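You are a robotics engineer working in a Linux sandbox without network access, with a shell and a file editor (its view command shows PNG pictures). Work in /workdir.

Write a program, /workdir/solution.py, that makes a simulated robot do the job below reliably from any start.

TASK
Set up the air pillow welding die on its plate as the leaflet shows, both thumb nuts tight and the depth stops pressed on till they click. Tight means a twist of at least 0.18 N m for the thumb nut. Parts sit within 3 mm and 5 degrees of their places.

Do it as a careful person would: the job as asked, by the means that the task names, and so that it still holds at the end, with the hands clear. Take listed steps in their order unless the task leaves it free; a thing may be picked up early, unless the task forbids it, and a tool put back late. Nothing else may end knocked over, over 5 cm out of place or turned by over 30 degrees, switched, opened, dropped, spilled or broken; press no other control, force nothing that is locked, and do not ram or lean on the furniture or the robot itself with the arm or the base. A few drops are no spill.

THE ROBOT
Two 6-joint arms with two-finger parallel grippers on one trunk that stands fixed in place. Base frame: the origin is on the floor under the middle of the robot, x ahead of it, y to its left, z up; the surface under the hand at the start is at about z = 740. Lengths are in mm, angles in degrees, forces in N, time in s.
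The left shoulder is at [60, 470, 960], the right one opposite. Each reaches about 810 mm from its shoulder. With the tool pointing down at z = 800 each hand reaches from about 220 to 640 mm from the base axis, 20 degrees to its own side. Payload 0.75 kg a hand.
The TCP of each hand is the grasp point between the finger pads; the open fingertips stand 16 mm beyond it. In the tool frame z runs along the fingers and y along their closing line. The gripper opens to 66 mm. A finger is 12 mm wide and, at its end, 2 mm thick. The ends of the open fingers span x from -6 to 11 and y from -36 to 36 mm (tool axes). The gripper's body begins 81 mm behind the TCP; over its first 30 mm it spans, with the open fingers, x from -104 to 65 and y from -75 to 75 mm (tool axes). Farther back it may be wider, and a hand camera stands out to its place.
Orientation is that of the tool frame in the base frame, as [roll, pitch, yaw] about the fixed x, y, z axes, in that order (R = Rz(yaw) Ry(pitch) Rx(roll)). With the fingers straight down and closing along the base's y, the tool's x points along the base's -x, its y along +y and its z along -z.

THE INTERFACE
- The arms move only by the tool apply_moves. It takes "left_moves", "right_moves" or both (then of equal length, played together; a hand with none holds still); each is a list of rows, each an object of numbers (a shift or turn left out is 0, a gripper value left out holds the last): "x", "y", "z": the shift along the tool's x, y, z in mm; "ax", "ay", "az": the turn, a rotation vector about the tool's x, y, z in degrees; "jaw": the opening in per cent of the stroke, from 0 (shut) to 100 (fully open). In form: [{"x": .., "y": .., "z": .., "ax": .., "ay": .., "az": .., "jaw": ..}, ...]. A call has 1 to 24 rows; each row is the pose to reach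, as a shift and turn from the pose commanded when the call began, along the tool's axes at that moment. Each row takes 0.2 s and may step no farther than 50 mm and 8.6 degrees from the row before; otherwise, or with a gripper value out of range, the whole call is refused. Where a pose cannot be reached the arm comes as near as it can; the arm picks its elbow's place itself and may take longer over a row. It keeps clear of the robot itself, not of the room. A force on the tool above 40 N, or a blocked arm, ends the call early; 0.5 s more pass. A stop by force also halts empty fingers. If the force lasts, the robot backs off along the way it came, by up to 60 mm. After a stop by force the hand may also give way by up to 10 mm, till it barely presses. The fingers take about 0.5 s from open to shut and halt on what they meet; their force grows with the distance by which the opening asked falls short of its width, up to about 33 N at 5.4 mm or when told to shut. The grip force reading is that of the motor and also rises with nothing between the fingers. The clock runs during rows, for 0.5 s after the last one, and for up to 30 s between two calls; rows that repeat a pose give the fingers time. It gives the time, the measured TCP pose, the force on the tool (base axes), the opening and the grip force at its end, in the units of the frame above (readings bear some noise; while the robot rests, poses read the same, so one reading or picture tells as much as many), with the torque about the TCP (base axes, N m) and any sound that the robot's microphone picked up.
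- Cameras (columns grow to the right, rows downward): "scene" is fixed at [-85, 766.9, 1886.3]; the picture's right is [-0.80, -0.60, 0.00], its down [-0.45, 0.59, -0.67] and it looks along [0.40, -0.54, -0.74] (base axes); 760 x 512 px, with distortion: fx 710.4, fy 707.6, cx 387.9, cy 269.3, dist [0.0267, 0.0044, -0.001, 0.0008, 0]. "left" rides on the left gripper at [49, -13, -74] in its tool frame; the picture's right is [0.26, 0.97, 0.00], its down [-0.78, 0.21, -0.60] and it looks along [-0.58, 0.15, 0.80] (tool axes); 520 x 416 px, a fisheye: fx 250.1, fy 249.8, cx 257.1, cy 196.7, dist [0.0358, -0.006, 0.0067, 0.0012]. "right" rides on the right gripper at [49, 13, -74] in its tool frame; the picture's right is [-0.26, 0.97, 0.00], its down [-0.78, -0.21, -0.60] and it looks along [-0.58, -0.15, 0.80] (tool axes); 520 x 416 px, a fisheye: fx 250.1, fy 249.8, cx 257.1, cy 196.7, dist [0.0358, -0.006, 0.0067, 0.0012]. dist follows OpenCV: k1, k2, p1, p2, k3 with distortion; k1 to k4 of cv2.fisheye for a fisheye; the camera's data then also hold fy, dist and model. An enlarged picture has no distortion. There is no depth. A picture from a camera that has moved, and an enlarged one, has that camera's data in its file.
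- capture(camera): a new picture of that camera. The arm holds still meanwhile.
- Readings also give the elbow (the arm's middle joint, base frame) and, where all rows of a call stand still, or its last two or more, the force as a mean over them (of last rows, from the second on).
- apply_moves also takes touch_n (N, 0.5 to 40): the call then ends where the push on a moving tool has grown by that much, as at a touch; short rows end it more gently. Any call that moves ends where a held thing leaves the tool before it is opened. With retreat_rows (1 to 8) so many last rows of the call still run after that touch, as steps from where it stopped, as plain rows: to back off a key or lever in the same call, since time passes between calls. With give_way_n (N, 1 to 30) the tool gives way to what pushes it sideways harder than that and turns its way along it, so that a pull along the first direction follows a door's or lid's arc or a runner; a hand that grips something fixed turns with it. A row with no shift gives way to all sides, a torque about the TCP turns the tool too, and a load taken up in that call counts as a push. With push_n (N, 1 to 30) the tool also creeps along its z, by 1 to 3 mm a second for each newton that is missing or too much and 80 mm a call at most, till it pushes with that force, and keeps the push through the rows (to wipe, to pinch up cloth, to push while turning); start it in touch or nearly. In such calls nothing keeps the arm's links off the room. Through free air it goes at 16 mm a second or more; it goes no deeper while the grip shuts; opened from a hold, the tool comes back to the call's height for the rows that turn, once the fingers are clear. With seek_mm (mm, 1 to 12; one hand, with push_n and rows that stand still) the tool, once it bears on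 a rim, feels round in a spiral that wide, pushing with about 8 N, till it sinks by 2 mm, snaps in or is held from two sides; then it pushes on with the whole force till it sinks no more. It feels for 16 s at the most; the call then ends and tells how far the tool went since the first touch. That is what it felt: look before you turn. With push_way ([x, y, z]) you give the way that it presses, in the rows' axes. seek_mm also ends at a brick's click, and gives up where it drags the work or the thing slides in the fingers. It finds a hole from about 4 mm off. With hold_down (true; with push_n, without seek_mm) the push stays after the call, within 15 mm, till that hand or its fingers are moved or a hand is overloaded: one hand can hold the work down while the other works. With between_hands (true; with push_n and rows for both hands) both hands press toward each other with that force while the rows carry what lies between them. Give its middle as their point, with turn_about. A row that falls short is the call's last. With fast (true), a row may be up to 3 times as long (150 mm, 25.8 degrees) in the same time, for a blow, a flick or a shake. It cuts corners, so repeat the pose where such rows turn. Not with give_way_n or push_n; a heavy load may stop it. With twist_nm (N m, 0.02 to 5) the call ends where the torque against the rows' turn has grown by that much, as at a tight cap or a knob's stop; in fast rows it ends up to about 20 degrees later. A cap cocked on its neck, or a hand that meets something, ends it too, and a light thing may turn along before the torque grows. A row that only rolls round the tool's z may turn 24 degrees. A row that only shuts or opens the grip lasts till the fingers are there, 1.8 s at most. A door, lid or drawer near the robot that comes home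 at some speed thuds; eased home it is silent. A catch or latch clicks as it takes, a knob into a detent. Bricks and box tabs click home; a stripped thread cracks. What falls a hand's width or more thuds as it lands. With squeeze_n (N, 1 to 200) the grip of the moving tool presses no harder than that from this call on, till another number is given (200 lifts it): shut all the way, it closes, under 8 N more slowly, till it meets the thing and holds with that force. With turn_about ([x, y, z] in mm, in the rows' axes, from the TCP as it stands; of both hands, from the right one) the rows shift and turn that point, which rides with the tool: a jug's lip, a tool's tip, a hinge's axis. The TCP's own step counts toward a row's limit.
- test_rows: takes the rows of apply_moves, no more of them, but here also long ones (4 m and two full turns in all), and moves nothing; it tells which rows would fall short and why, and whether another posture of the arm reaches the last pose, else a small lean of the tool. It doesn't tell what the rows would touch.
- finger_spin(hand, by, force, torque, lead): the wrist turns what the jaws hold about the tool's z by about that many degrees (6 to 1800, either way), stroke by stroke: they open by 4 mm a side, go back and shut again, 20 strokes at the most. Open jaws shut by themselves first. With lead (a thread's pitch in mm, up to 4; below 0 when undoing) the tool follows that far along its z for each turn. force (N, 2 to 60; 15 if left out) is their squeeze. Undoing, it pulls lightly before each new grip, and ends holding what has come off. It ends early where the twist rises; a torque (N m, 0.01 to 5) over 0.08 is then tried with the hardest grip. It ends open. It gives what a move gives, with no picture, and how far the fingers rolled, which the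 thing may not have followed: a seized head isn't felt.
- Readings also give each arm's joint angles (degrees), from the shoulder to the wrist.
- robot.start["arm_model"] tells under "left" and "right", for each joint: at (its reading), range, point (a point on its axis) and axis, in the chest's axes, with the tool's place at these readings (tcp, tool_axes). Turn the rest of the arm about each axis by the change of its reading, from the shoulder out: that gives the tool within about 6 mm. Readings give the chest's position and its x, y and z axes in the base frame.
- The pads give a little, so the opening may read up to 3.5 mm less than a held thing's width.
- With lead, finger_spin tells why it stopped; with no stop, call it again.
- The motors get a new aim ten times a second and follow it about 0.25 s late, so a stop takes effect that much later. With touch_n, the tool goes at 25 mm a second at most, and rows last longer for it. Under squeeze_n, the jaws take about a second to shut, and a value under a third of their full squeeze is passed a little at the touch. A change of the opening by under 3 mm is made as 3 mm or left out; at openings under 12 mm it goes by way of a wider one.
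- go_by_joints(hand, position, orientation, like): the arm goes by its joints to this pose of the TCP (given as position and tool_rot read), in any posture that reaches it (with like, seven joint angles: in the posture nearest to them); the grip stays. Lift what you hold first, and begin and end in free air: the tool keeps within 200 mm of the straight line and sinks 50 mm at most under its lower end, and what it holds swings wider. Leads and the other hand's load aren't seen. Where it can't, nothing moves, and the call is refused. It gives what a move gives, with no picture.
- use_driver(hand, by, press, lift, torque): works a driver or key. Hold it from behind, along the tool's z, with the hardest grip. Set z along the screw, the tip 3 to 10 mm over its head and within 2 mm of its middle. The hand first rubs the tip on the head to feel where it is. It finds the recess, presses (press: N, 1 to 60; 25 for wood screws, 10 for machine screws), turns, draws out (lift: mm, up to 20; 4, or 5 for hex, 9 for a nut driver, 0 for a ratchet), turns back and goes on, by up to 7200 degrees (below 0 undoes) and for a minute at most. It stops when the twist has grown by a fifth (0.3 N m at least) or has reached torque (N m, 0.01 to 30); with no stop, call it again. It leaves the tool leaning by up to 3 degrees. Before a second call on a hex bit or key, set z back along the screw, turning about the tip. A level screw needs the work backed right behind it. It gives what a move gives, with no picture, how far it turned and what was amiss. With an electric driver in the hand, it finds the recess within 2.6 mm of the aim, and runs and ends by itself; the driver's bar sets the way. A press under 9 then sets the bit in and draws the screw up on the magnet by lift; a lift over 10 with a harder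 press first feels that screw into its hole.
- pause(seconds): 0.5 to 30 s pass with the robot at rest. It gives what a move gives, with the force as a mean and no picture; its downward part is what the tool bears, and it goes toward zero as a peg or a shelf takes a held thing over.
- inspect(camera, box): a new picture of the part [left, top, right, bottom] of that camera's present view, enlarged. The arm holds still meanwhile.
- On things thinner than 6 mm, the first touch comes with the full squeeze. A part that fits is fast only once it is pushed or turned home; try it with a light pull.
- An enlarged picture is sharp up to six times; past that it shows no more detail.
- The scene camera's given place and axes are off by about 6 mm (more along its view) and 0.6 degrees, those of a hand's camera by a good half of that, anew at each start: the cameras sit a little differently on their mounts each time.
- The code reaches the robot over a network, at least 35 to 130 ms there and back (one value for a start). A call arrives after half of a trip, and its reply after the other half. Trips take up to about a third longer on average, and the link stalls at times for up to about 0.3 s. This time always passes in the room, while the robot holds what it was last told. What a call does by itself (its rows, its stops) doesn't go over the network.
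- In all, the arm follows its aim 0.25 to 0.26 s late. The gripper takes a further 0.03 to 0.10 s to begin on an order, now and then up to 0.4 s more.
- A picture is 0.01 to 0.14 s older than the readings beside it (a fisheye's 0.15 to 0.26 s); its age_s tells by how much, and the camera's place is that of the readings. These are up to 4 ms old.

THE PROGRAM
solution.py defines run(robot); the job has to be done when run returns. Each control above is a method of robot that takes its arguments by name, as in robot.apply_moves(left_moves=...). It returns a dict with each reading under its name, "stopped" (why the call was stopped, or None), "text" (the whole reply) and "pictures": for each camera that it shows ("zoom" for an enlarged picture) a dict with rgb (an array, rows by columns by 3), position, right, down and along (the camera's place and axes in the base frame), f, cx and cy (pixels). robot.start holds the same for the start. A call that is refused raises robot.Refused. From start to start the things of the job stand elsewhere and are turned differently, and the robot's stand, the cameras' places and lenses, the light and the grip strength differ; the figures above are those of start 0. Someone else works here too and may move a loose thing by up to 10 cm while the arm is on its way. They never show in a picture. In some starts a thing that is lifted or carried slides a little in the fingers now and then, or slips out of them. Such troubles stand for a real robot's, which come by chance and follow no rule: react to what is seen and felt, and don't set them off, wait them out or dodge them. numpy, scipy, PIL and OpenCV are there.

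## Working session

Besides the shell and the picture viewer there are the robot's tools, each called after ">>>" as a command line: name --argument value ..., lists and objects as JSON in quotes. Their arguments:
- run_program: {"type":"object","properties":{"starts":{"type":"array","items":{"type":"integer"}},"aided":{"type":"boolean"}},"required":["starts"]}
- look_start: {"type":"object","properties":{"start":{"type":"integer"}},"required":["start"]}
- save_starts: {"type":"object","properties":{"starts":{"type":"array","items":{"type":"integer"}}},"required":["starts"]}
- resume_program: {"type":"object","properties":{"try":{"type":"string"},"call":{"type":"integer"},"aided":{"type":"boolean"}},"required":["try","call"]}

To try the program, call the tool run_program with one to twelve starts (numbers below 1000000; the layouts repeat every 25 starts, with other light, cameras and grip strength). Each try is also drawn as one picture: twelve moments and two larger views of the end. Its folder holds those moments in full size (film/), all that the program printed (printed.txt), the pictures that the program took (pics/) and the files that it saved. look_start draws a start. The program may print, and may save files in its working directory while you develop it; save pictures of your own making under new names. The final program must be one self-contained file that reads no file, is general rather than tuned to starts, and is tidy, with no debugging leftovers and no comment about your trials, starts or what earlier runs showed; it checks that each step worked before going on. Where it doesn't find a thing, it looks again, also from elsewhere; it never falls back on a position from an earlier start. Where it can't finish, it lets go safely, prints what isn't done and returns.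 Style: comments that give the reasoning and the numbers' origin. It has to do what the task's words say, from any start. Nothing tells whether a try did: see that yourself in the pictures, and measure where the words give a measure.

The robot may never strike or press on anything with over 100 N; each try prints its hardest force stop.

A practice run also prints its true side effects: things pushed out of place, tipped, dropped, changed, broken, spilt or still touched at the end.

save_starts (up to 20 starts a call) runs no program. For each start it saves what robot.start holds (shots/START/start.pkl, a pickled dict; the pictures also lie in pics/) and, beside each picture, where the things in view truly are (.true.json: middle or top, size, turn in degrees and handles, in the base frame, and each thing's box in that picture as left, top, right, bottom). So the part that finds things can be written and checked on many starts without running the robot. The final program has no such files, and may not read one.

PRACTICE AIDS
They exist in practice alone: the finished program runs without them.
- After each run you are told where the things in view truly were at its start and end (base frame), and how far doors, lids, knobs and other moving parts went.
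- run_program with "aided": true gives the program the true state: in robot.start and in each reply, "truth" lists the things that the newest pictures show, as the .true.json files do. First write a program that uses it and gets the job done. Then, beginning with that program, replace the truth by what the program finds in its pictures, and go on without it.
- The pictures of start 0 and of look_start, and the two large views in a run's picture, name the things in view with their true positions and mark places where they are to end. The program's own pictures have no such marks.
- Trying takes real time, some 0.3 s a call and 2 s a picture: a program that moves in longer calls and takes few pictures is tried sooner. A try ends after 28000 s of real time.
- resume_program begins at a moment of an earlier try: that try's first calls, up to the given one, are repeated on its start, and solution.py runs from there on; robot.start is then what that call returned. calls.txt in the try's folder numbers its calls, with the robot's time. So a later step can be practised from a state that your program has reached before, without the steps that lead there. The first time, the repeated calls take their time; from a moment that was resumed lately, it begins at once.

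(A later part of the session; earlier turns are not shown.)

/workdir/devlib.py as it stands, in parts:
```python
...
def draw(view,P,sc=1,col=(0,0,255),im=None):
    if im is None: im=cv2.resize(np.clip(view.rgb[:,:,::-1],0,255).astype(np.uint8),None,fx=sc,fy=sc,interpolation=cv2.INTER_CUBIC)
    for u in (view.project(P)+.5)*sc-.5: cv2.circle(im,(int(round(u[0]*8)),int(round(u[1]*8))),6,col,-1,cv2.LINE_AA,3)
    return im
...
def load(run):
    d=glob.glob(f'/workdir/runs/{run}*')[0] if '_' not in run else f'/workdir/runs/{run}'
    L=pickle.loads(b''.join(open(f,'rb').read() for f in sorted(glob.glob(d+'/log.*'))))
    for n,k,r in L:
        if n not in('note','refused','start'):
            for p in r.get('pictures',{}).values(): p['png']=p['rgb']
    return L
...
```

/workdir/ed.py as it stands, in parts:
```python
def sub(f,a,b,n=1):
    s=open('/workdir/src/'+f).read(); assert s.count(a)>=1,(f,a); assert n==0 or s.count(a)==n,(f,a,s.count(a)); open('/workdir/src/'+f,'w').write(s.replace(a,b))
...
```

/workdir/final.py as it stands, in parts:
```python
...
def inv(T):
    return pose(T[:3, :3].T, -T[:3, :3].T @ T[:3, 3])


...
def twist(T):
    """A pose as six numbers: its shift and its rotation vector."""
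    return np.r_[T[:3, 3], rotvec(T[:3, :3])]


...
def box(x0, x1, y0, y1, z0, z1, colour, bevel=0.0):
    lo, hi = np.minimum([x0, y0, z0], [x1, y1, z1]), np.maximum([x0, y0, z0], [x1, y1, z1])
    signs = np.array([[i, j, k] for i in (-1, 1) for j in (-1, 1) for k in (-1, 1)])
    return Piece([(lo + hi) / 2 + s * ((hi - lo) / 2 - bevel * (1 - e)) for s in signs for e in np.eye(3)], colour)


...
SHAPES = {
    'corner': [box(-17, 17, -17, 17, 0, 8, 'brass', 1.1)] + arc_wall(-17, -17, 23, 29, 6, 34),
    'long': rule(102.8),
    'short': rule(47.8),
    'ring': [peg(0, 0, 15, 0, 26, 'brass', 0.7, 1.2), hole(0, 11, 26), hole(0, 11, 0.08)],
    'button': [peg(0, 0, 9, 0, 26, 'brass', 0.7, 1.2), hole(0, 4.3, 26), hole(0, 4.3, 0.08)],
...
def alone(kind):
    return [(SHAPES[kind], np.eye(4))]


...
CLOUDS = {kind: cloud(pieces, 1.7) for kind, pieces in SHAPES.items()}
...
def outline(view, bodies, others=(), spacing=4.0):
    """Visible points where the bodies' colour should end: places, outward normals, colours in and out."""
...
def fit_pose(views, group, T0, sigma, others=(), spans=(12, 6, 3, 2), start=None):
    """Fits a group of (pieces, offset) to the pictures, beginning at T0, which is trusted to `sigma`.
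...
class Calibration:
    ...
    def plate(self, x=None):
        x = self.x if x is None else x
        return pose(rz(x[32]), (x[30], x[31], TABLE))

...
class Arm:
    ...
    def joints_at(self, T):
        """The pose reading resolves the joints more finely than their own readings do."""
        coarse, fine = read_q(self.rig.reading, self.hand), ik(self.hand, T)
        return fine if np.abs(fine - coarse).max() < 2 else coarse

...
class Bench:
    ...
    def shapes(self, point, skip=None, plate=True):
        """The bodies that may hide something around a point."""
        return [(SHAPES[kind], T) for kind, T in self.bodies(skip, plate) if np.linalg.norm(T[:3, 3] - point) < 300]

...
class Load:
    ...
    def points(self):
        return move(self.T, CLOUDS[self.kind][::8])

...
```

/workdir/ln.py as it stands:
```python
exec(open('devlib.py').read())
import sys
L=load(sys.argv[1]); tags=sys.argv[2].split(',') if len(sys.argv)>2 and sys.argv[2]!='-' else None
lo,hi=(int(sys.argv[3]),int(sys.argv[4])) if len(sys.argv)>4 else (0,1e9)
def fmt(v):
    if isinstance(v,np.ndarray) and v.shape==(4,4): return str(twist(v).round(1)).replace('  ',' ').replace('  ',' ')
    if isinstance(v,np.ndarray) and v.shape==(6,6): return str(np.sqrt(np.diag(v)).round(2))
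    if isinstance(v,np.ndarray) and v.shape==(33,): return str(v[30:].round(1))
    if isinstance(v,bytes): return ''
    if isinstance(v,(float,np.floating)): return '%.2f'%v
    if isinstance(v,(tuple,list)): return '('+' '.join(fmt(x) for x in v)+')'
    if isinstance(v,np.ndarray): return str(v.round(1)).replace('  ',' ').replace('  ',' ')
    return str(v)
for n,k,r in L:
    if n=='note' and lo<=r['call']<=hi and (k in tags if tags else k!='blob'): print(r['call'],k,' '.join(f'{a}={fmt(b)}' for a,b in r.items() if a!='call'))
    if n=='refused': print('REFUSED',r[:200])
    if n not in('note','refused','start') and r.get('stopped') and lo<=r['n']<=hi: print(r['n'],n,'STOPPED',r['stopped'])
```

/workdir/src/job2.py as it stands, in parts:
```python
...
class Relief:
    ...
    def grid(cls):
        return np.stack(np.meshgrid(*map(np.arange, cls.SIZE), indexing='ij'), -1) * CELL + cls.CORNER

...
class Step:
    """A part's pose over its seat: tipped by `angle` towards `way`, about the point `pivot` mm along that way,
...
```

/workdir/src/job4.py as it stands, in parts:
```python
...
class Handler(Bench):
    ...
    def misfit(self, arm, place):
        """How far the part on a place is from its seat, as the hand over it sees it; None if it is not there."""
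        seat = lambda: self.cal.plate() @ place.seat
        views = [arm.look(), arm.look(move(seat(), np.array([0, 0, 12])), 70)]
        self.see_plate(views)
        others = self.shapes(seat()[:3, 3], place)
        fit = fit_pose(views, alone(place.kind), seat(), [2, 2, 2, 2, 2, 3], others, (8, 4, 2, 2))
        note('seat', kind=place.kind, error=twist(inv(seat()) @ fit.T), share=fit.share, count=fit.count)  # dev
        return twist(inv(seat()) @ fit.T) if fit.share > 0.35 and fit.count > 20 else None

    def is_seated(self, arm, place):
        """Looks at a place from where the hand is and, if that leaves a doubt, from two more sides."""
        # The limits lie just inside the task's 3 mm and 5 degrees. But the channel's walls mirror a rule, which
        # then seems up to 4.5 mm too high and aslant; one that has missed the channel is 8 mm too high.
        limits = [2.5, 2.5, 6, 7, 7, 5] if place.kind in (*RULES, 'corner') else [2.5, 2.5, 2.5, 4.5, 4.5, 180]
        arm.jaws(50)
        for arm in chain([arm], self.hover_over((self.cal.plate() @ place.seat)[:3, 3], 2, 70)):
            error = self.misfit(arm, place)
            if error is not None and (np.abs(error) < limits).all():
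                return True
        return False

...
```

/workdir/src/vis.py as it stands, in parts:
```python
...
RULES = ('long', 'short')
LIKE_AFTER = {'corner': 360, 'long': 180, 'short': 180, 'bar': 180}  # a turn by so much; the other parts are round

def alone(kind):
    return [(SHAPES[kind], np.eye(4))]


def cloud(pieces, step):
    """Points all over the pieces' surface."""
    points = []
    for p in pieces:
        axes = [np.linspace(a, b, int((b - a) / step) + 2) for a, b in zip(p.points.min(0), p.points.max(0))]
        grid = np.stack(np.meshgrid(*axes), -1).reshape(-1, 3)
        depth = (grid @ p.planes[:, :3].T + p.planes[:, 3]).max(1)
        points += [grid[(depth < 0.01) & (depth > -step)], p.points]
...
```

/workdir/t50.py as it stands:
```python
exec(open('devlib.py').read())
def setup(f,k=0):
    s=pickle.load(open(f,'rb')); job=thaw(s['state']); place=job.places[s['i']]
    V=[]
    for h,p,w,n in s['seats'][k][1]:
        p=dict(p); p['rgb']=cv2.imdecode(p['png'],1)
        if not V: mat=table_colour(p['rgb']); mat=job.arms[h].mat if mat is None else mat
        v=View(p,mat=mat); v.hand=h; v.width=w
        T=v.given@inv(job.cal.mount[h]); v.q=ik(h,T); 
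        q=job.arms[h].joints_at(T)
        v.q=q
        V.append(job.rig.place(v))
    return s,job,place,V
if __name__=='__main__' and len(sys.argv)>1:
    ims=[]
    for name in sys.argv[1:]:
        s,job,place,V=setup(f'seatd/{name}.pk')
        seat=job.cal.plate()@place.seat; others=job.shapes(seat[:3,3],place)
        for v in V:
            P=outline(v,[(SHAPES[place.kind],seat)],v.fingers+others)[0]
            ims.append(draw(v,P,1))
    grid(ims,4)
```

View /workdir/pics/a.png

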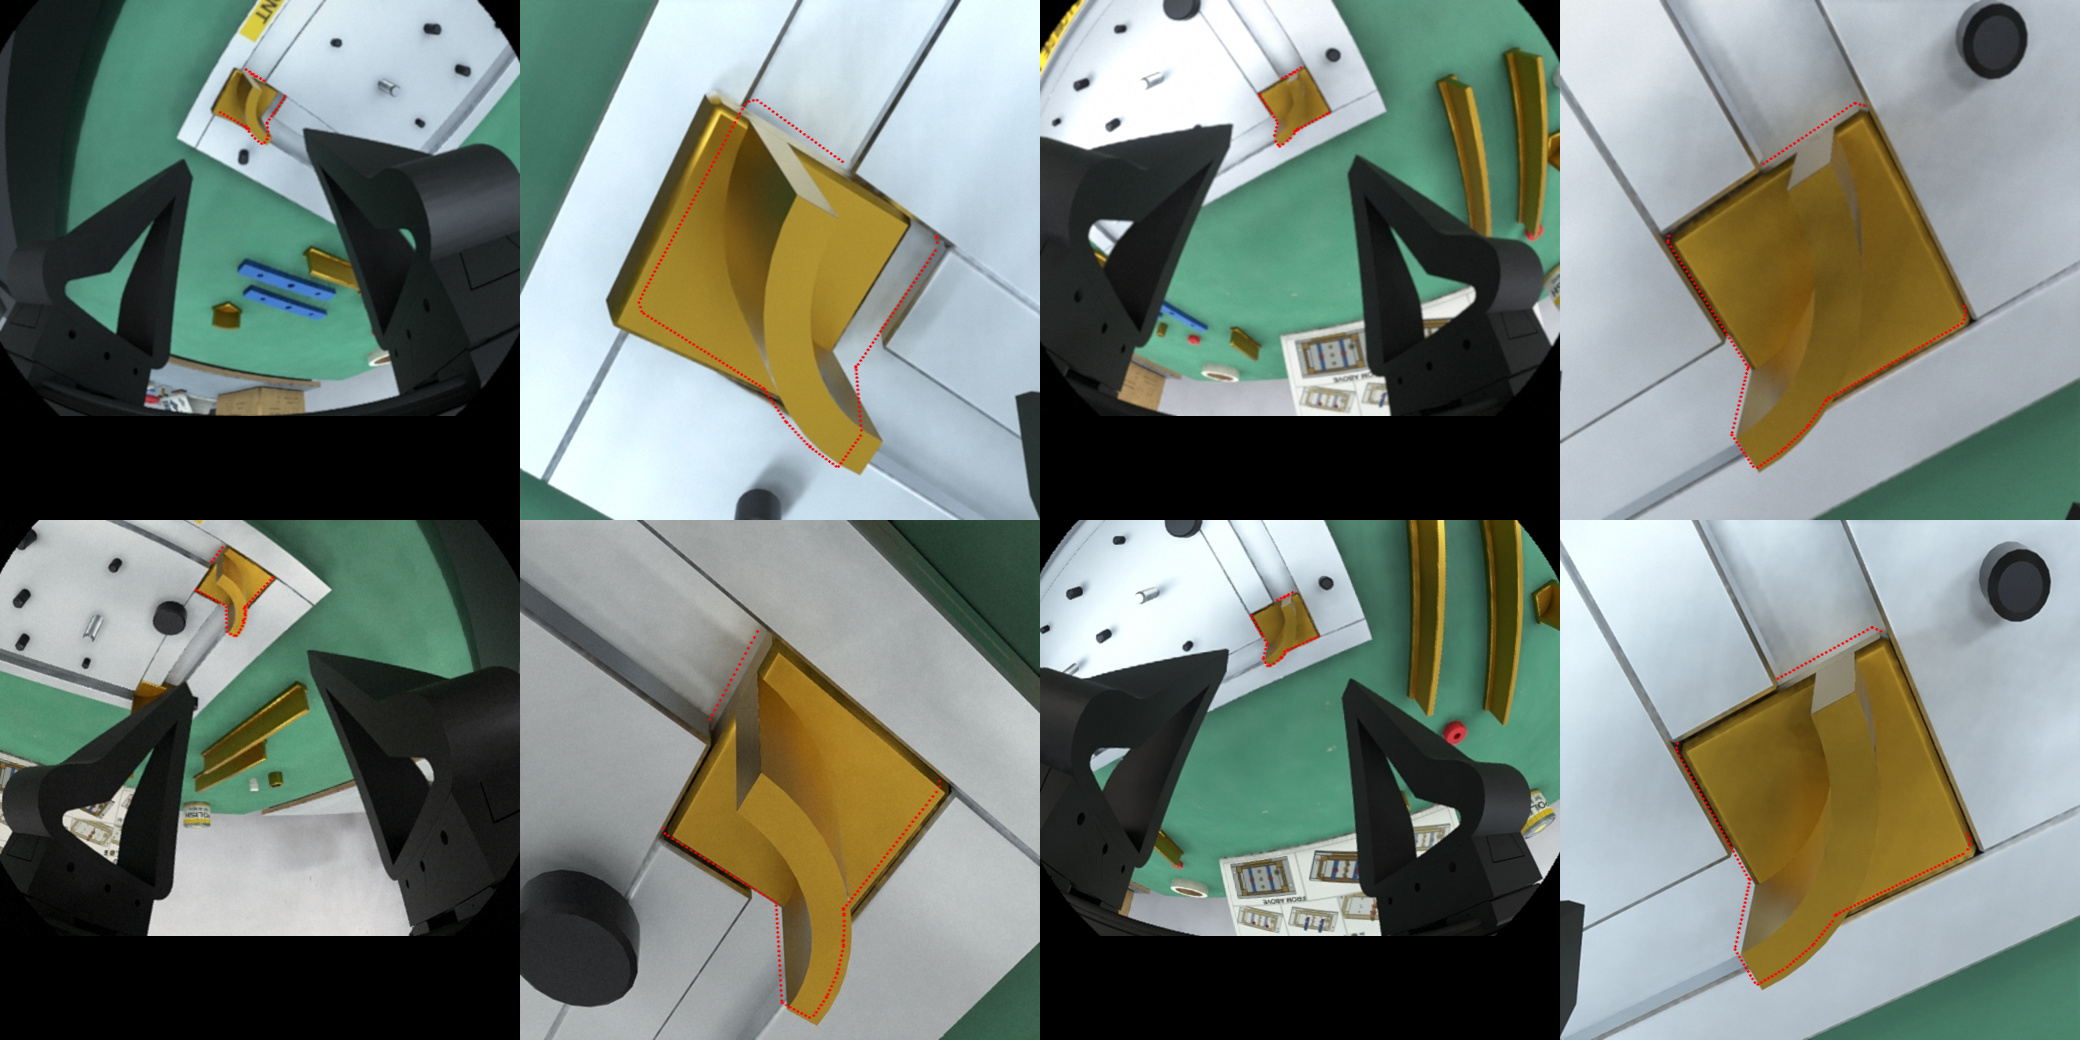

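```bash
cd /workdir; cat > t51.py <<'E'
exec(open('t50.py').read().split("if __name__")[0])
def perches(kind):
    ways=[(1,0),(0,1),(-1,0),(0,-1)] if kind=='corner' else [(0,1),(0,-1)]
    half=CLOUDS[kind][:,1].max(); a=np.degrees(np.arcsin(4/half))
    return [Step(w,half,a,-3,0).T for w in ways]
part=int(sys.argv[1]); out=[]
for f in sorted(glob.glob('seatd/*_0[0-7].pk'))[part::2]:
    s=pickle.load(open(f,'rb'))
    if not s['seats']: continue
    s,job,place,V=setup(f,-1)
    seat=job.cal.plate()@place.seat; others=job.shapes(seat[:3,3],place)
    fits=[fit_pose(V,alone(place.kind),seat@P,[2,2,2,2,2,3],others,(8,4,2,2)) for P in [np.eye(4)]+perches(place.kind)]
    out.append((f,place.kind,[(x.share,x.count,twist(inv(seat)@x.T)) for x in fits]))
pickle.dump(out,open(f'_p{part}.pk','wb'))
E
export OMP_NUM_THREADS=1; time (python t51.py 0 & python t51.py 1; wait)
cat > t52.py <<'E'
import pickle,numpy as np
np.set_printoptions(suppress=True,linewidth=200,precision=2)
R=pickle.load(open('_p0.pk','rb'))+pickle.load(open('_p1.pk','rb'))
for kind in('corner','long','short'):
    r=[(max(x[0] for x in F[1:])-F[0][0],f,F) for f,k,F in R if k==kind]
    r.sort(key=lambda x:-x[0])
    print(kind,np.percentile([x[0] for x in r],[0,10,50,90,100]))
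    for d,f,F in r[:6]:
        b=max(F[1:],key=lambda x:x[0]); print('  ',f[6:],round(d,2),round(F[0][0],2),F[0][1],F[0][2],'|',round(b[0],2),b[1],b[2])
E
python t52.py
```

```text
corner [-0.32 -0.22 -0.07  0.08  0.41]
   046_start117_02.pk 0.41 0.45 119 [-1.57  1.    1.86  2.71 -0.47  2.08] | 0.86 249 [  5.84   0.65   4.3    0.72 -15.61   1.7 ]
   043_start89_03.pk 0.18 0.61 121 [ 0.56  0.15  2.18  2.5   0.94 -0.3 ] | 0.79 210 [ 0.5  -0.17  5.18  4.77  3.04 -0.64]
   046_start104_03.pk 0.17 0.6 115 [0.6  0.11 1.67 1.87 0.28 0.08] | 0.77 202 [ 0.47 -0.27  5.51  5.12  2.98 -0.96]
   043_start78_03.pk 0.17 0.6 117 [ 0.72 -0.03  1.72  1.4   0.3   0.04] | 0.77 206 [ 0.62 -0.15  5.43  5.03  2.66 -1.  ]
   046_start110_00.pk 0.15 0.53 136 [ 0.28 -0.94  0.98 -3.39 -1.54  0.75] | 0.68 198 [ -0.36   0.08   6.32 -11.59  -6.11  -0.43]
   039_start33_02.pk 0.15 0.52 130 [ 0.93 -0.3   1.92 -2.65 -1.73  0.25] | 0.67 194 [  0.29  -0.32   5.83 -12.59  -3.56  -2.38]
long [-0.48 -0.38 -0.06  0.14  0.29]
   042_start61_05.pk 0.29 0.38 69 [-0.   -0.24  0.46  1.47 -0.3  -0.16] | 0.66 230 [ -0.02  -5.97   5.75 -31.81  -0.5   -0.  ]
   039_start42_04.pk 0.21 0.41 166 [-0.01  0.17  0.98 -3.65  0.32  0.  ] | 0.62 196 [-0.19  1.76 10.49 39.45 -0.19 -0.33]
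   039_start39_05.pk 0.2 0.36 107 [ 0.    0.54  0.1  -3.05  0.   -0.02] | 0.56 175 [-0.    2.53  5.64 33.57  0.76 -0.35]
   043_start90_05.pk 0.18 0.67 205 [-0.02 -0.04  3.38  0.36 -0.41 -0.11] | 0.85 264 [ 0.01  2.62  8.03 37.05  1.64 -0.71]
   046_start119_04.pk 0.18 0.68 222 [-0.02 -0.23  2.97 -4.78  0.25  0.06] | 0.85 283 [-0.02  2.41 10.29 40.41  0.6  -0.42]
   039_start42_05.pk 0.16 0.36 109 [-0.    0.69  0.13 -2.78 -0.   -0.07] | 0.52 157 [  0.33  -2.94   4.33 -30.57  -0.67  -0.3 ]
short [-0.5  -0.49 -0.35 -0.16  0.08]
   042_start54_07.pk 0.08 0.71 185 [ 0.01 -0.75  1.67 -1.25 -0.99 -0.04] | 0.79 149 [ 0.65  3.31  6.5  31.78 -0.78  0.25]
   039_start40_06.pk -0.01 1.0 154 [-0.   -0.04 -0.01  0.02 -0.    0.03] | 0.99 330 [ 0.37  4.16  4.22 27.6  -0.03  0.03]
   039_start44_07.pk -0.06 0.56 198 [-1.69 -0.83  0.6   3.28 -0.1  -0.03] | 0.5 155 [ -0.01  -2.51   4.08 -30.59  -0.    -0.05]
   043_start90_06.pk -0.06 0.57 178 [ 0.79  0.62  2.37  0.23 -0.82 -1.12] | 0.5 159 [ 0.94  3.37  4.08 30.52 -0.16  0.05]
   042_start56_07.pk -0.1 0.6 228 [ 0.41 -0.92  0.16  3.56  0.03  0.03] | 0.5 154 [ 2.04  3.1   3.98 30.54 -0.07  0.11]
   043_start81_07.pk -0.11 0.61 191 [ 2.11 -0.23  3.83 -0.83  0.62 -0.26] | 0.51 157 [ 1.52  2.95  3.88 30.54  0.08  0.04]
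real	0m55.536s
user	1m37.558s
sys	0m0.514s
```

```bash
cd /workdir; cat > t53.py <<'E'
exec(open('t50.py').read().split("if __name__")[0])
def perches(kind):
    ways=[(1,0),(0,1),(-1,0),(0,-1)] if kind=='corner' else [(0,1),(0,-1)]
    half=CLOUDS[kind][:,1].max(); a=np.degrees(np.arcsin(4/half))
    return [Step(w,half,a,-3,0).T for w in ways]
def flush(kind,g):
    x,y,_=SHAPES[kind][0].points.max(0)
    return [box(-x-g*(kind=='corner'),x+g*(kind=='corner'),-y-g,y+g,7,8.01,'brass')]+SHAPES[kind][1:]
part=int(sys.argv[1]); out=[]
for f in sorted(glob.glob('seatd/*_0[0-7].pk'))[part::2]:
    s=pickle.load(open(f,'rb'))
    if not s['seats']: continue
    s,job,place,V=setup(f,0)
    seat=job.cal.plate()@place.seat; others=job.shapes(seat[:3,3],place)
    fits=[fit_pose(V,[(flush(place.kind,g),np.eye(4))],seat,[2,2,2,2,2,3],others,(8,4,2,2)) for g in (-0.3,0,0.4)]
    fits+=[fit_pose(V,alone(place.kind),seat@P,[2.5,2.5,1,1,1,3],others,(8,4,2,2)) for P in perches(place.kind)]
    out.append((f,place.kind,[(x.share,x.count,twist(inv(seat)@x.T)) for x in fits]))
pickle.dump(out,open(f'_p{part}.pk','wb'))
E
export OMP_NUM_THREADS=1; time (python t53.py 0 & python t53.py 1; wait)
cat > t54.py <<'E'
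import pickle,numpy as np
np.set_printoptions(suppress=True,linewidth=200,precision=2)
R=pickle.load(open('_p0.pk','rb'))+pickle.load(open('_p1.pk','rb'))
for kind in('corner','long','short'):
  for g in range(3):
    r=[(max(x[0] for x in F[3:])-F[g][0],f,F) for f,k,F in R if k==kind]
    r.sort(key=lambda x:-x[0])
    e=np.array([F[g][2] for d,f,F in r if '046_start117_02' not in f])
    print(kind,g,'margin',np.percentile([x[0] for x in r],[0,10,50,90,100]),'share',np.percentile([x[2][g][0] for x in r],[0,2,10,50]),'err max',np.abs(e).max(0),'mean',e.mean(0))
    for d,f,F in r[:3]:
        b=max(F[3:],key=lambda x:x[0]); print('  ',f[6:],round(d,2),round(F[g][0],2),F[g][1],F[g][2],'|',round(b[0],2),b[1],b[2])
E
python t54.py
```

```text
corner 0 margin [-0.35 -0.28 -0.17 -0.06  0.42] share [0.44 0.55 0.6  0.69] err max [1.44 2.71 4.77 2.97 2.7  1.22] mean [ 0.19  0.56  3.2   0.55 -0.14 -0.02]
   046_start117_02.pk 0.42 0.44 124 [-1.22  0.23  3.04  2.02 -0.58  3.06] | 0.86 247 [  5.83   0.49   4.83   0.75 -14.61   2.08]
   039_start39_01.pk 0.02 0.57 166 [-0.47  1.31  3.11 -0.64 -0.88  0.09] | 0.58 153 [-1.15  0.73  4.8   0.04 13.06 -1.29]
   042_start61_01.pk 0.0 0.5 150 [-0.29  0.55  2.91 -0.79 -1.47  0.93] | 0.51 137 [-1.37  0.63  4.5   0.02 13.29 -1.69]
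corner 1 margin [-0.43 -0.31 -0.21 -0.14  0.36] share [0.5  0.64 0.67 0.72] err max [1.17 2.4  3.8  2.74 2.83 0.97] mean [ 0.19  0.36  2.95  0.2  -0.13  0.02]
   046_start117_02.pk 0.36 0.5 148 [-1.15  0.28  2.53  1.97 -0.28  2.68] | 0.86 247 [  5.83   0.49   4.83   0.75 -14.61   2.08]
   042_start37_00.pk -0.07 0.64 196 [-0.46  0.81  2.55 -1.09 -1.77  0.17] | 0.57 157 [ -0.42  -0.78   4.72 -13.22  -0.31  -2.04]
   042_start60_01.pk -0.1 0.71 220 [-0.37  0.72  2.9  -1.26 -1.84  0.35] | 0.62 167 [  0.05  -0.61   4.79 -13.37  -0.21  -0.7 ]
corner 2 margin [-0.43 -0.37 -0.29 -0.21  0.33] share [0.53 0.69 0.73 0.8 ] err max [0.8  2.14 3.18 2.48 2.8  1.  ] mean [ 0.14  0.23  2.21 -0.42 -0.22 -0.01]
   046_start117_02.pk 0.33 0.53 153 [-1.23  0.48  1.44  1.28 -0.78  2.66] | 0.86 247 [  5.83   0.49   4.83   0.75 -14.61   2.08]
   046_start107_01.pk -0.07 0.68 208 [ 0.15  0.43  1.43  0.55  0.37 -0.03] | 0.61 166 [-0.73  0.23  4.35  1.14 13.32  2.68]
   042_start56_02.pk -0.08 0.65 197 [ 0.78  0.34  2.05 -1.39 -0.42  0.12] | 0.57 147 [  0.62  -0.49   4.63 -13.3   -1.18  -2.63]
long 0 margin [-0.36 -0.15 -0.05  0.    0.16] share [0.   0.   0.5  0.56] err max [0.34 1.02 4.45 2.52 2.24 0.85] mean [ 0.01 -0.32  3.64 -0.29 -1.03 -0.15]
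   039_start33_04.pk 0.16 0.51 233 [-0.34 -0.45  4.25 -2.52 -1.05 -0.2 ] | 0.67 207 [ -0.04  -2.35   5.36 -31.82  -0.61  -0.1 ]
   046_start104_05.pk 0.11 0.4 189 [ 0.03 -0.23  3.32 -1.88 -1.03 -0.12] | 0.52 161 [  0.52  -2.64   4.44 -30.63  -0.16   0.01]
   039_start44_05.pk 0.1 0.45 210 [-0.02 -0.65  3.62 -1.44 -0.69 -0.08] | 0.55 176 [-0.    2.84  4.48 30.62  0.01 -0.15]
long 1 margin [-0.46 -0.18 -0.17 -0.06  0.  ] share [0.   0.   0.58 0.68] err max [0.53 1.15 4.22 3.06 1.37 0.7 ] mean [ 0.   -0.32  3.3  -0.04 -0.13 -0.03]
   043_start37_05.pk 0.0 0.0 0 [0. 0. 0. 0. 0. 0.] | 0.0 0 [  0.    -1.9    4.   -30.63   0.     0.  ]
   039_start37_05.pk 0.0 0.0 0 [0. 0. 0. 0. 0. 0.] | 0.0 0 [  0.    -1.9    4.   -30.63   0.     0.  ]
   046_start107_04.pk 0.0 0.0 0 [0. 0. 0. 0. 0. 0.] | 0.0 0 [  0.    -1.9    4.   -30.63   0.    -0.  ]
long 2 margin [-0.49 -0.47 -0.3  -0.17  0.  ] share [0.   0.   0.68 0.81] err max [0.38 0.71 3.89 2.56 1.66 0.39] mean [ 0.01 -0.1   2.55  0.12  0.73 -0.01]
   043_start37_05.pk 0.0 0.0 0 [0. 0. 0. 0. 0. 0.] | 0.0 0 [  0.    -1.9    4.   -30.63   0.     0.  ]
   039_start37_05.pk 0.0 0.0 0 [0. 0. 0. 0. 0. 0.] | 0.0 0 [  0.    -1.9    4.   -30.63   0.     0.  ]
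   046_start107_04.pk 0.0 0.0 0 [0. 0. 0. 0. 0. 0.] | 0.0 0 [  0.    -1.9    4.   -30.63   0.    -0.  ]
short 0 margin [-0.46 -0.2   0.03  0.14  0.32] share [0.06 0.22 0.36 0.49] err max [1.12 1.66 5.71 3.2  1.8  1.39] mean [ 0.03  0.09  2.73  0.   -0.05 -0.21]
   042_start56_07.pk 0.32 0.18 54 [ 0.01  0.84  1.2  -0.1   0.59  0.28] | 0.5 154 [ 2.12  3.12  4.52 30.61 -0.01  0.09]
   043_start77_06.pk 0.27 0.23 73 [ 0.04  0.62  1.43 -0.11 -0.   -0.5 ] | 0.51 160 [-1.05  3.23  4.67 30.62  0.02  0.03]
   043_start80_07.pk 0.23 0.27 80 [-0.01  0.03  3.67 -0.02  0.07 -0.03] | 0.5 148 [ -0.13  -2.74   4.41 -30.62   0.01   0.02]
short 1 margin [-0.49 -0.41 -0.22 -0.11 -0.  ] share [0.08 0.58 0.62 0.73] err max [1.56 1.3  4.9  2.91 1.59 1.5 ] mean [ 0.11  0.23  3.74  0.08 -0.6  -0.14]
   042_start54_07.pk -0.0 0.78 219 [-0.13  0.72  4.64 -0.68 -1.59  0.05] | 0.78 148 [ 0.03  3.13  5.94 31.44 -0.57  0.15]
   039_start40_06.pk -0.02 0.08 13 [ 0.    0.16  0.    0.07 -0.2   1.5 ] | 0.06 13 [-0.    2.18  4.26 30.98  0.66 -2.6 ]
   046_start114_06.pk -0.08 0.58 184 [ 0.02  0.29  2.6   0.04 -0.75 -1.06] | 0.5 159 [ 0.32  3.22  4.64 30.61 -0.02  0.03]
short 2 margin [-0.51 -0.5  -0.49 -0.45 -0.  ] share [0.06 0.96 0.97 0.99] err max [3.13 1.07 4.09 3.   1.1  0.27] mean [ 0.01  0.31  3.34  0.14 -0.2   0.02]
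   039_start40_06.pk -0.0 0.06 6 [-0.   -0.35 -0.11  0.2  -0.04  0.27] | 0.06 13 [-0.    2.18  4.26 30.98  0.66 -2.6 ]
   046_start104_07.pk -0.19 0.96 264 [-0.43  0.28  3.09 -1.6  -0.67  0.09] | 0.77 148 [ 0.01  2.96  4.85 30.82 -0.59  0.35]
   042_start54_07.pk -0.21 1.0 274 [-0.08  0.77  3.97  0.07 -0.92 -0.06] | 0.78 148 [ 0.03  3.13  5.94 31.44 -0.57  0.15]
real	1m15.911s
user	2m21.983s
sys	0m0.565s
```

```bash
cd /workdir; sed -i 's/for g in (-0.3,0,0.4)/for g in (0.65,0.9,1.2)/' t53.py; export OMP_NUM_THREADS=1; (python t53.py 0 & python t53.py 1; wait); python t54.py
```

```text
corner 0 margin [-0.46 -0.41 -0.33 -0.24  0.33] share [0.53 0.72 0.76 0.84] err max [0.63 2.01 2.4  1.94 2.13 0.51] mean [ 0.13  0.21  1.55 -0.49 -0.04  0.03]
   046_start117_02.pk 0.33 0.53 154 [-1.22  0.58  0.79  0.69 -1.27  2.86] | 0.86 247 [  5.83   0.49   4.83   0.75 -14.61   2.08]
   039_start38_01.pk -0.1 0.61 183 [-0.24  0.09  0.53 -0.52  1.09 -0.4 ] | 0.51 147 [  0.29  -0.9    4.09 -13.44  -0.18  -0.25]
   046_start107_01.pk -0.11 0.72 222 [-0.15  0.06  1.9   0.01  1.26 -0.  ] | 0.61 166 [-0.73  0.23  4.35  1.14 13.32  2.68]
corner 1 margin [-0.48 -0.43 -0.36 -0.26  0.36] share [0.5  0.74 0.81 0.88] err max [0.77 1.72 1.59 1.58 1.78 0.9 ] mean [ 0.12  0.21  0.78 -0.48  0.16  0.05]
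   046_start117_02.pk 0.36 0.5 117 [-1.49  0.64  0.17  0.02 -1.    3.57] | 0.86 247 [  5.83   0.49   4.83   0.75 -14.61   2.08]
   039_start40_01.pk -0.2 0.76 198 [-0.03  0.19  0.51 -0.73  1.05  0.11] | 0.56 186 [  1.91   0.58   4.25  -0.82 -12.76  -0.6 ]
   046_start107_01.pk -0.2 0.81 250 [-0.35  0.1   0.96 -0.3   0.58 -0.02] | 0.61 166 [-0.73  0.23  4.35  1.14 13.32  2.68]
corner 2 margin [-0.47 -0.42 -0.34 -0.24  0.44] share [0.42 0.68 0.75 0.86] err max [1.1  1.57 1.1  1.62 1.54 1.89] mean [ 0.28  0.35 -0.06 -0.23  0.16  0.03]
   046_start117_02.pk 0.44 0.42 75 [-1.47  0.95 -0.01  0.31 -1.11  3.74] | 0.86 247 [  5.83   0.49   4.83   0.75 -14.61   2.08]
   046_start107_01.pk -0.02 0.63 157 [-0.42  0.44 -0.3  -1.03 -0.35  1.21] | 0.61 166 [-0.73  0.23  4.35  1.14 13.32  2.68]
   039_start33_02.pk -0.12 0.65 76 [ 0.58  0.11  0.2   0.19  0.23 -1.13] | 0.53 137 [  0.14  -0.46   4.31 -13.4   -0.92  -1.98]
long 0 margin [-0.49 -0.49 -0.46 -0.36  0.  ] share [0.   0.   0.88 0.97] err max [0.3  0.66 2.81 3.09 1.98 0.42] mean [-0.    0.03  2.01  0.09  1.08 -0.02]
   039_start40_05.pk 0.0 0.03 5 [-0.    0.3  -0.1  -0.17 -0.02 -0.1 ] | 0.03 10 [-0.    2.62  4.29 30.61  0.03 -0.16]
   043_start37_05.pk 0.0 0.0 0 [0. 0. 0. 0. 0. 0.] | 0.0 0 [  0.    -1.9    4.   -30.63   0.     0.  ]
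   039_start37_05.pk 0.0 0.0 0 [0. 0. 0. 0. 0. 0.] | 0.0 0 [  0.    -1.9    4.   -30.63   0.     0.  ]
long 1 margin [-0.49 -0.49 -0.48 -0.45  0.  ] share [0.   0.   0.96 1.  ] err max [0.25 0.75 1.94 3.6  1.72 0.59] mean [-0.    0.14  1.33  0.04  0.69 -0.01]
   043_start37_05.pk 0.0 0.0 0 [0. 0. 0. 0. 0. 0.] | 0.0 0 [  0.    -1.9    4.   -30.63   0.     0.  ]
   039_start37_05.pk 0.0 0.0 0 [0. 0. 0. 0. 0. 0.] | 0.0 0 [  0.    -1.9    4.   -30.63   0.     0.  ]
   046_start107_04.pk 0.0 0.0 0 [0. 0. 0. 0. 0. 0.] | 0.0 0 [  0.    -1.9    4.   -30.63   0.    -0.  ]
long 2 margin [-0.49 -0.49 -0.49 -0.23  0.16] share [0.   0.   0.74 1.  ] err max [0.55 0.85 0.98 4.2  1.24 0.33] mean [-0.    0.17  0.21 -0.15  0.07  0.02]
   042_start65_05.pk 0.16 0.35 57 [-0.   -0.47 -0.07  0.05 -0.   -0.  ] | 0.52 161 [  0.    -2.8    4.41 -30.62  -0.01  -0.04]
   039_start38_05.pk 0.15 0.36 58 [-0.   -0.72 -0.11  0.08 -0.    0.  ] | 0.51 159 [  0.01  -2.98   4.5  -30.62  -0.01  -0.03]
   043_start37_05.pk 0.0 0.0 0 [0. 0. 0. 0. 0. 0.] | 0.0 0 [  0.    -1.9    4.   -30.63   0.     0.  ]
short 0 margin [-0.51 -0.5  -0.49 -0.46 -0.03] share [0.09 0.97 0.98 0.99] err max [2.74 1.01 2.95 3.48 1.13 1.46] mean [ 0.08  0.3   2.42  0.19 -0.21  0.01]
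   039_start40_06.pk -0.03 0.09 10 [ 0.   -0.92 -0.27  0.52  0.19 -1.46] | 0.06 13 [-0.    2.18  4.26 30.98  0.66 -2.6 ]
   042_start54_07.pk -0.21 0.99 272 [ 0.3   0.69  2.9   0.57 -1.13  0.03] | 0.78 148 [ 0.03  3.13  5.94 31.44 -0.57  0.15]
   046_start104_07.pk -0.22 1.0 277 [-0.04  0.26  2.53 -1.05 -0.81  0.12] | 0.77 148 [ 0.01  2.96  4.85 30.82 -0.59  0.35]
short 1 margin [-0.52 -0.5  -0.49 -0.46 -0.02] share [0.08 0.96 0.97 1.  ] err max [2.27 1.   1.97 4.01 1.23 0.23] mean [ 0.1   0.32  1.46  0.31 -0.25  0.03]
   039_start40_06.pk -0.02 0.08 7 [ 0.   -0.38 -0.11  0.21 -0.03  0.21] | 0.06 13 [-0.    2.18  4.26 30.98  0.66 -2.6 ]
   042_start54_07.pk -0.18 0.97 267 [ 0.18  0.62  1.77  1.12 -1.07  0.02] | 0.78 148 [ 0.03  3.13  5.94 31.44 -0.57  0.15]
   046_start104_07.pk -0.22 1.0 276 [ 0.95  0.23  1.94 -0.56 -1.23  0.23] | 0.77 148 [ 0.01  2.96  4.85 30.82 -0.59  0.35]
short 2 margin [-0.51 -0.5  -0.49 -0.05  0.51] share [0.   0.   0.24 0.99] err max [1.94 0.98 0.97 4.63 1.02 0.37] mean [-0.02  0.3   0.2   0.34 -0.23  0.04]
   046_start100_06.pk 0.51 0.0 0 [ 1.25  0.1  -0.4   0.06 -0.16 -0.  ] | 0.51 159 [-0.56  3.17  4.61 30.61  0.01  0.02]
   042_start53_06.pk 0.51 0.0 0 [ 1.94  0.23 -0.65  0.06 -0.27 -0.14] | 0.51 160 [-1.22  3.14  4.58 30.61  0.02  0.01]
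   039_start40_07.pk 0.51 0.0 0 [-1.13 -0.08 -0.27  0.08  0.02 -0.01] | 0.51 145 [ -0.95  -2.75   4.44 -30.62  -0.02  -0.07]
```

```bash
cd /workdir; cat ed.py; python - <<'E'
exec(open('ed.py').read())
sub('vis.py','''def alone(kind):
    return [(SHAPES[kind], np.eye(4))]
''','''def alone(kind):
    return [(SHAPES[kind], np.eye(4))]


def seated(kind):
    """How a part looks in its place. The channel's walls mirror a base, which so seems to reach to their rim."""
    if kind not in (*RULES, 'corner'):
        return alone(kind)
    x, y, z = SHAPES[kind][0].points.max(0) + [0.9 * (kind == 'corner'), 0.9, 0.01]
    return [([box(-x, x, -y, y, z - 1, z, 'brass')] + SHAPES[kind][1:], np.eye(4))]
''')
sub('job4.py','''        fit = fit_pose(views, alone(place.kind), seat(), [2, 2, 2, 2, 2, 3], others, (8, 4, 2, 2))
''','''        fit = fit_pose(views, seated(place.kind), seat(), [2, 2, 2, 2, 2, 3], others, (8, 4, 2, 2))
''')
sub('job4.py','''        return twist(inv(seat()) @ fit.T) if fit.share > 0.35 and fit.count > 20 else None
''','''        # A corner that leans on its pocket's rim shares up to 0.6 of its outline with a seated one, a rule up to 0.8.
        enough = 0.85 if place.kind in RULES else 0.68 if place.kind == 'corner' else 0.55
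        return twist(inv(seat()) @ fit.T) if fit.share > enough and fit.count > 20 else None
''')
sub('job4.py','''        # The limits lie just inside the task's 3 mm and 5 degrees. But the channel's walls mirror a rule, which
        # then seems up to 4.5 mm too high and aslant; one that has missed the channel is 8 mm too high.
        limits = [2.5, 2.5, 6, 7, 7, 5] if place.kind in (*RULES, 'corner') else [2.5, 2.5, 2.5, 4.5, 4.5, 180]
''','''        limits = [2.5, 2.5, 2.5, 4.5, 4.5, 4.5 if place.kind in LIKE_AFTER else 180]  # inside 3 mm and 5 degrees
''')
E
cat > t55.py <<'E'
exec(open('t50.py').read().split("if __name__")[0])
part=int(sys.argv[1]); out=[]
for f in sorted(glob.glob('seatd/*.pk'))[part::2]:
    s=pickle.load(open(f,'rb'))
    if not s['seats'] or s['i']>13: continue
    r=[]
    for k in range(len(s['seats'])):
        s,job,place,V=setup(f,k)
        seat=job.cal.plate()@place.seat; others=job.shapes(seat[:3,3],place)
        x=fit_pose(V,seated(place.kind),seat,[2,2,2,2,2,3],others,(8,4,2,2))
        enough = 0.85 if place.kind in RULES else 0.68 if place.kind == 'corner' else 0.55
        e=twist(inv(seat)@x.T); ok=x.share>enough and x.count>20 and (abs(e)<[2.5,2.5,2.5,4.5,4.5,4.5]).all()
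        r.append((ok,round(x.share,2),x.count,e))
    if not r[0][0]: print(f[6:],place.kind,r)
E
export OMP_NUM_THREADS=1; (python t55.py 0 > _a.txt & python t55.py 1 > _b.txt; wait); cat _a.txt _b.txt
```

```text
def sub(f,a,b,n=1):
    s=open('/workdir/src/'+f).read(); assert s.count(a)>=1,(f,a); assert n==0 or s.count(a)==n,(f,a,s.count(a)); open('/workdir/src/'+f,'w').write(s.replace(a,b))
def cut(f,a,b,new=''):
    s=open('/workdir/src/'+f).read(); i=s.index(a); j=s.index(b,i) if b else len(s); open('/workdir/src/'+f,'w').write(s[:i]+new+s[j:])
039_start37_05.pk long [(False, 0.0, 0, array([0., 0., 0., 0., 0., 0.])), (np.True_, 0.93, 312, array([-0.  , -0.23,  0.42,  1.23,  1.2 , -0.21]))]
039_start40_05.pk long [(False, 0.04, 6, array([-0.  ,  0.29, -0.09, -0.16, -0.01, -0.09])), (False, 0.61, 179, array([ 0.  ,  0.33,  0.75,  2.4 , -1.62,  0.37]))]
042_start64_02.pk corner [(False, 0.67, 148, array([ 0.1 ,  0.33, -0.1 , -0.72,  0.18,  0.41]))]
046_start107_04.pk long [(False, 0.0, 0, array([0., 0., 0., 0., 0., 0.])), (np.True_, 1.0, 181, array([ 0.  ,  0.29, -0.15, -0.16,  0.02,  0.07]))]
046_start117_02.pk corner [(False, 0.5, 117, array([-1.49,  0.64,  0.18,  0.02, -1.  ,  3.57]))]
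039_start40_06.pk short [(False, 0.08, 7, array([ 0.  , -0.38, -0.11,  0.21, -0.03,  0.21])), (np.True_, 1.0, 187, array([-0.  , -0.57,  0.14, -0.75, -0.14, -0.02]))]
042_start61_05.pk long [(False, 0.04, 9, array([ 0.  ,  0.44, -0.01,  0.18,  0.07,  0.57])), (False, 0.61, 178, array([ 0.  ,  0.19,  0.65,  1.97, -1.39,  0.3 ]))]
043_start37_05.pk long [(False, 0.0, 0, array([0., 0., 0., 0., 0., 0.])), (np.True_, 0.92, 321, array([ 0.18, -0.22,  0.61,  1.55,  0.68, -0.03]))]
```

```bash
cd /workdir; cat > t56.py <<'E'
exec(open('t50.py').read().split("if __name__")[0])
ims=[]
for name,k in (('039_start40_05',0),('039_start40_05',1),('042_start61_05',1),('042_start64_02',0)):
    s,job,place,V=setup(f'seatd/{name}.pk',k)
    seat=job.cal.plate()@place.seat; others=job.shapes(seat[:3,3],place)
    for v in V:
        P=outline(v,[(seated(place.kind)[0][0],seat)],v.fingers+others)[0]
        ims.append(draw(v,P,1) if len(P) else v.rgb[:,:,::-1].astype(np.uint8))
grid(ims,4)
E
python t56.py
```

```text
(no output)
```

View /workdir/pics/a.png

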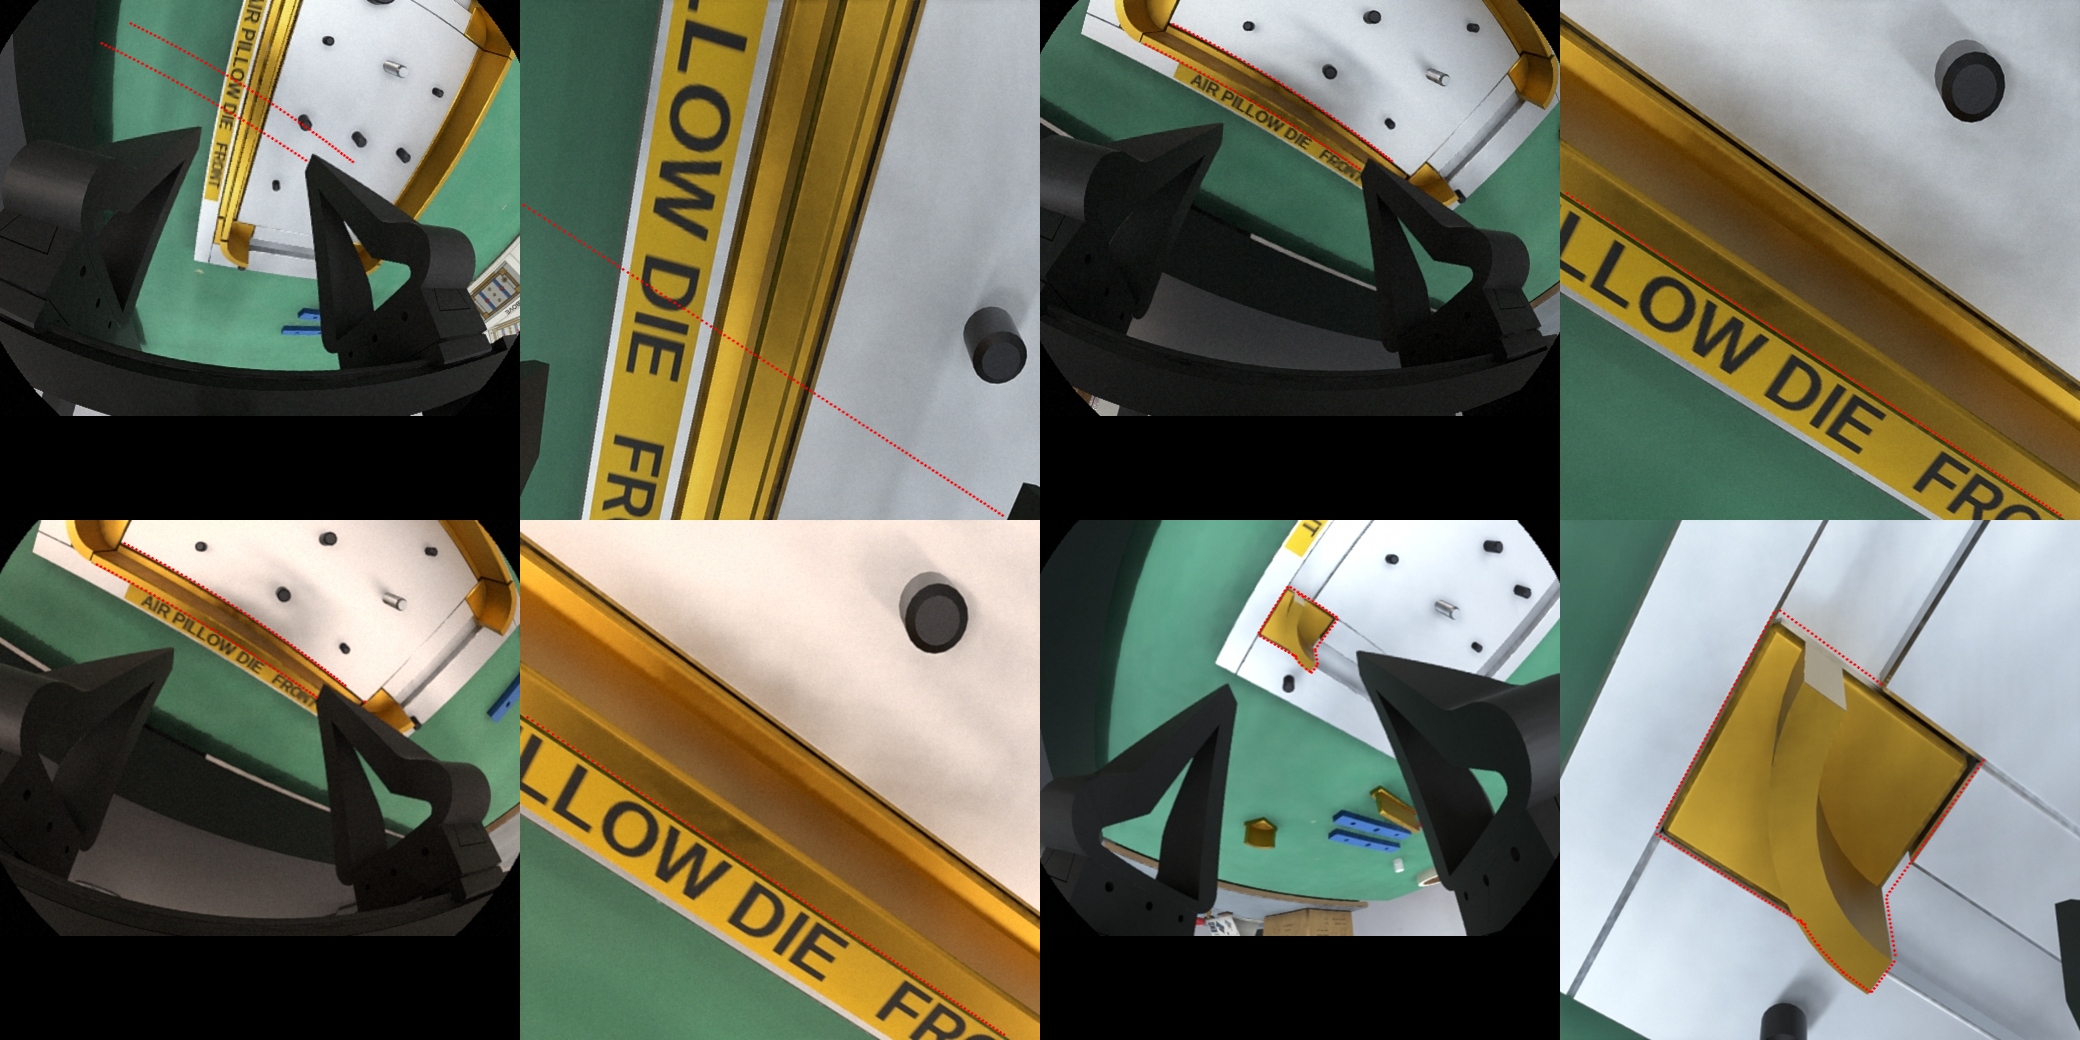

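```bash
cd /workdir; python - <<'E'
s=open('t50.py').read()
s=s.replace("""        q=job.arms[h].joints_at(T)
        v.q=q
""","")
open('t50.py','w').write(s)
E
export OMP_NUM_THREADS=1; (python t55.py 0 > _a.txt & python t55.py 1 > _b.txt; wait); cat _a.txt _b.txt; python ln.py 046_start109 drag,trouble 0 200 | cut -c1-200 | head -120
```

```text
042_start64_02.pk corner [(False, 0.67, 148, array([ 0.1 ,  0.33, -0.1 , -0.72,  0.18,  0.41]))]
046_start117_02.pk corner [(False, 0.5, 117, array([-1.49,  0.64,  0.18,  0.02, -1.  ,  3.57]))]
92 drag done=1.17 l=[-93.2 113.8 16.3] r=[ -93.8 -113.9 11.9] w=(16.60 16.60) f=(12.50 16.90)
96 drag done=5.98 l=[-98. 113.1 16. ] r=[ -99.9 -114.4 12.2] w=(16.60 16.60) f=(7.20 7.80)
100 drag done=9.55 l=[-101.6 113.2 16.1] r=[-103. -114.2 12.4] w=(16.60 16.60) f=(15.20 15.60)
104 drag done=15.63 l=[-107.7 113.6 16.2] r=[-108.1 -114.1 12.5] w=(16.60 16.60) f=(14.90 11.90)
108 drag done=19.30 l=[-111.3 113.7 16. ] r=[-111.4 -114. 12.7] w=(16.60 16.60) f=(13.70 15.50)
112 drag done=23.60 l=[-116.5 114.3 16.4] r=[-115.6 -113.6 12.7] w=(16.60 16.60) f=(12.70 14.20)
116 drag done=27.66 l=[-119.8 113.9 16.3] r=[-119.6 -114.1 12.9] w=(16.60 16.60) f=(11.30 14.40)
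120 drag done=31.67 l=[-124.2 114. 16. ] r=[-123.7 -113.7 13.1] w=(16.60 16.60) f=(16.70 13.10)
124 drag done=35.81 l=[-129.5 114.7 16.5] r=[-127.8 -113.3 13.4] w=(16.60 16.60) f=(15.00 12.50)
128 drag done=40.56 l=[-132.9 114.8 16.3] r=[-132.5 -113.4 13.1] w=(16.60 16.60) f=(11.70 9.00)
132 drag done=44.24 l=[-136.9 114.7 16.6] r=[-136.2 -113.7 13.4] w=(16.60 16.60) f=(13.40 14.80)
136 drag done=49.25 l=[-141.2 118.3 16.8] r=[-141.2 -114. 13.6] w=(16.60 16.60) f=(15.20 11.50)
137 go_by_joints STOPPED stopped (left hand): the held thing left the tool; the commanded pose is now the measured one
140 drag done=50.16 l=[-152.7 114.4 16.6] r=[-142.1 -113.8 13.3] w=(0.00 16.60) f=(-4.10 17.30)
144 drag done=52.32 l=[-154.3 115.3 9.3] r=[-144.3 -113.4 13.5] w=(0.00 16.60) f=(-7.00 16.20)
148 drag done=55.85 l=[-154.7 116.3 10.8] r=[-147.8 -113.5 13.6] w=(0.00 16.60) f=(4.90 19.10)
152 drag done=61.24 l=[-156.4 115.2 12.8] r=[-153.2 -114.1 13.9] w=(0.00 16.60) f=(7.60 18.70)
156 drag done=62.07 l=[-161.5 116.1 12.2] r=[-154.1 -114.1 14.1] w=(0.00 16.60) f=(8.10 20.70)
160 drag done=62.28 l=[-163.4 116.5 12.7] r=[-154.3 -113.9 13.9] w=(0.00 16.60) f=(6.50 17.00)
164 drag done=65.82 l=[-164.5 116. 11.9] r=[-157.8 -113.9 13.9] w=(0.00 16.70) f=(-0.40 14.10)
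168 drag done=67.83 l=[-167.4 116.5 12.5] r=[-159.8 -113.1 14.1] w=(0.00 16.70) f=(6.70 21.60)
172 drag done=69.60 l=[-169. 116.1 12.4] r=[-161.6 -112.6 14.1] w=(0.00 16.70) f=(6.20 15.60)
176 drag done=79.61 l=[-171.6 116.5 12.2] r=[-171.9 -112.2 14.1] w=(0.00 17.50) f=(7.50 18.80)
180 drag done=84.58 l=[-181.3 116.6 12. ] r=[-176.5 -111.2 14.2] w=(0.00 17.30) f=(7.30 20.00)
184 drag done=92.16 l=[-186. 116.5 12.4] r=[-184.1 -110.1 14.1] w=(0.00 17.60) f=(5.80 17.00)
188 drag done=94.01 l=[-194.6 115.8 12.6] r=[-185.9 -109.8 14.4] w=(0.00 17.60) f=(3.50 20.90)
192 drag done=99.08 l=[-196.3 116.9 12.3] r=[-191. -109.6 14.5] w=(0.00 17.80) f=(4.70 19.80)
196 drag done=107.57 l=[-200.6 116.4 12.3] r=[-199.5 -110.3 14.7] w=(0.00 18.20) f=(6.60 17.20)
200 drag done=108.84 l=[-209.7 116.9 11.5] r=[-200.8 -110.3 15. ] w=(0.00 18.00) f=(6.50 21.20)
```

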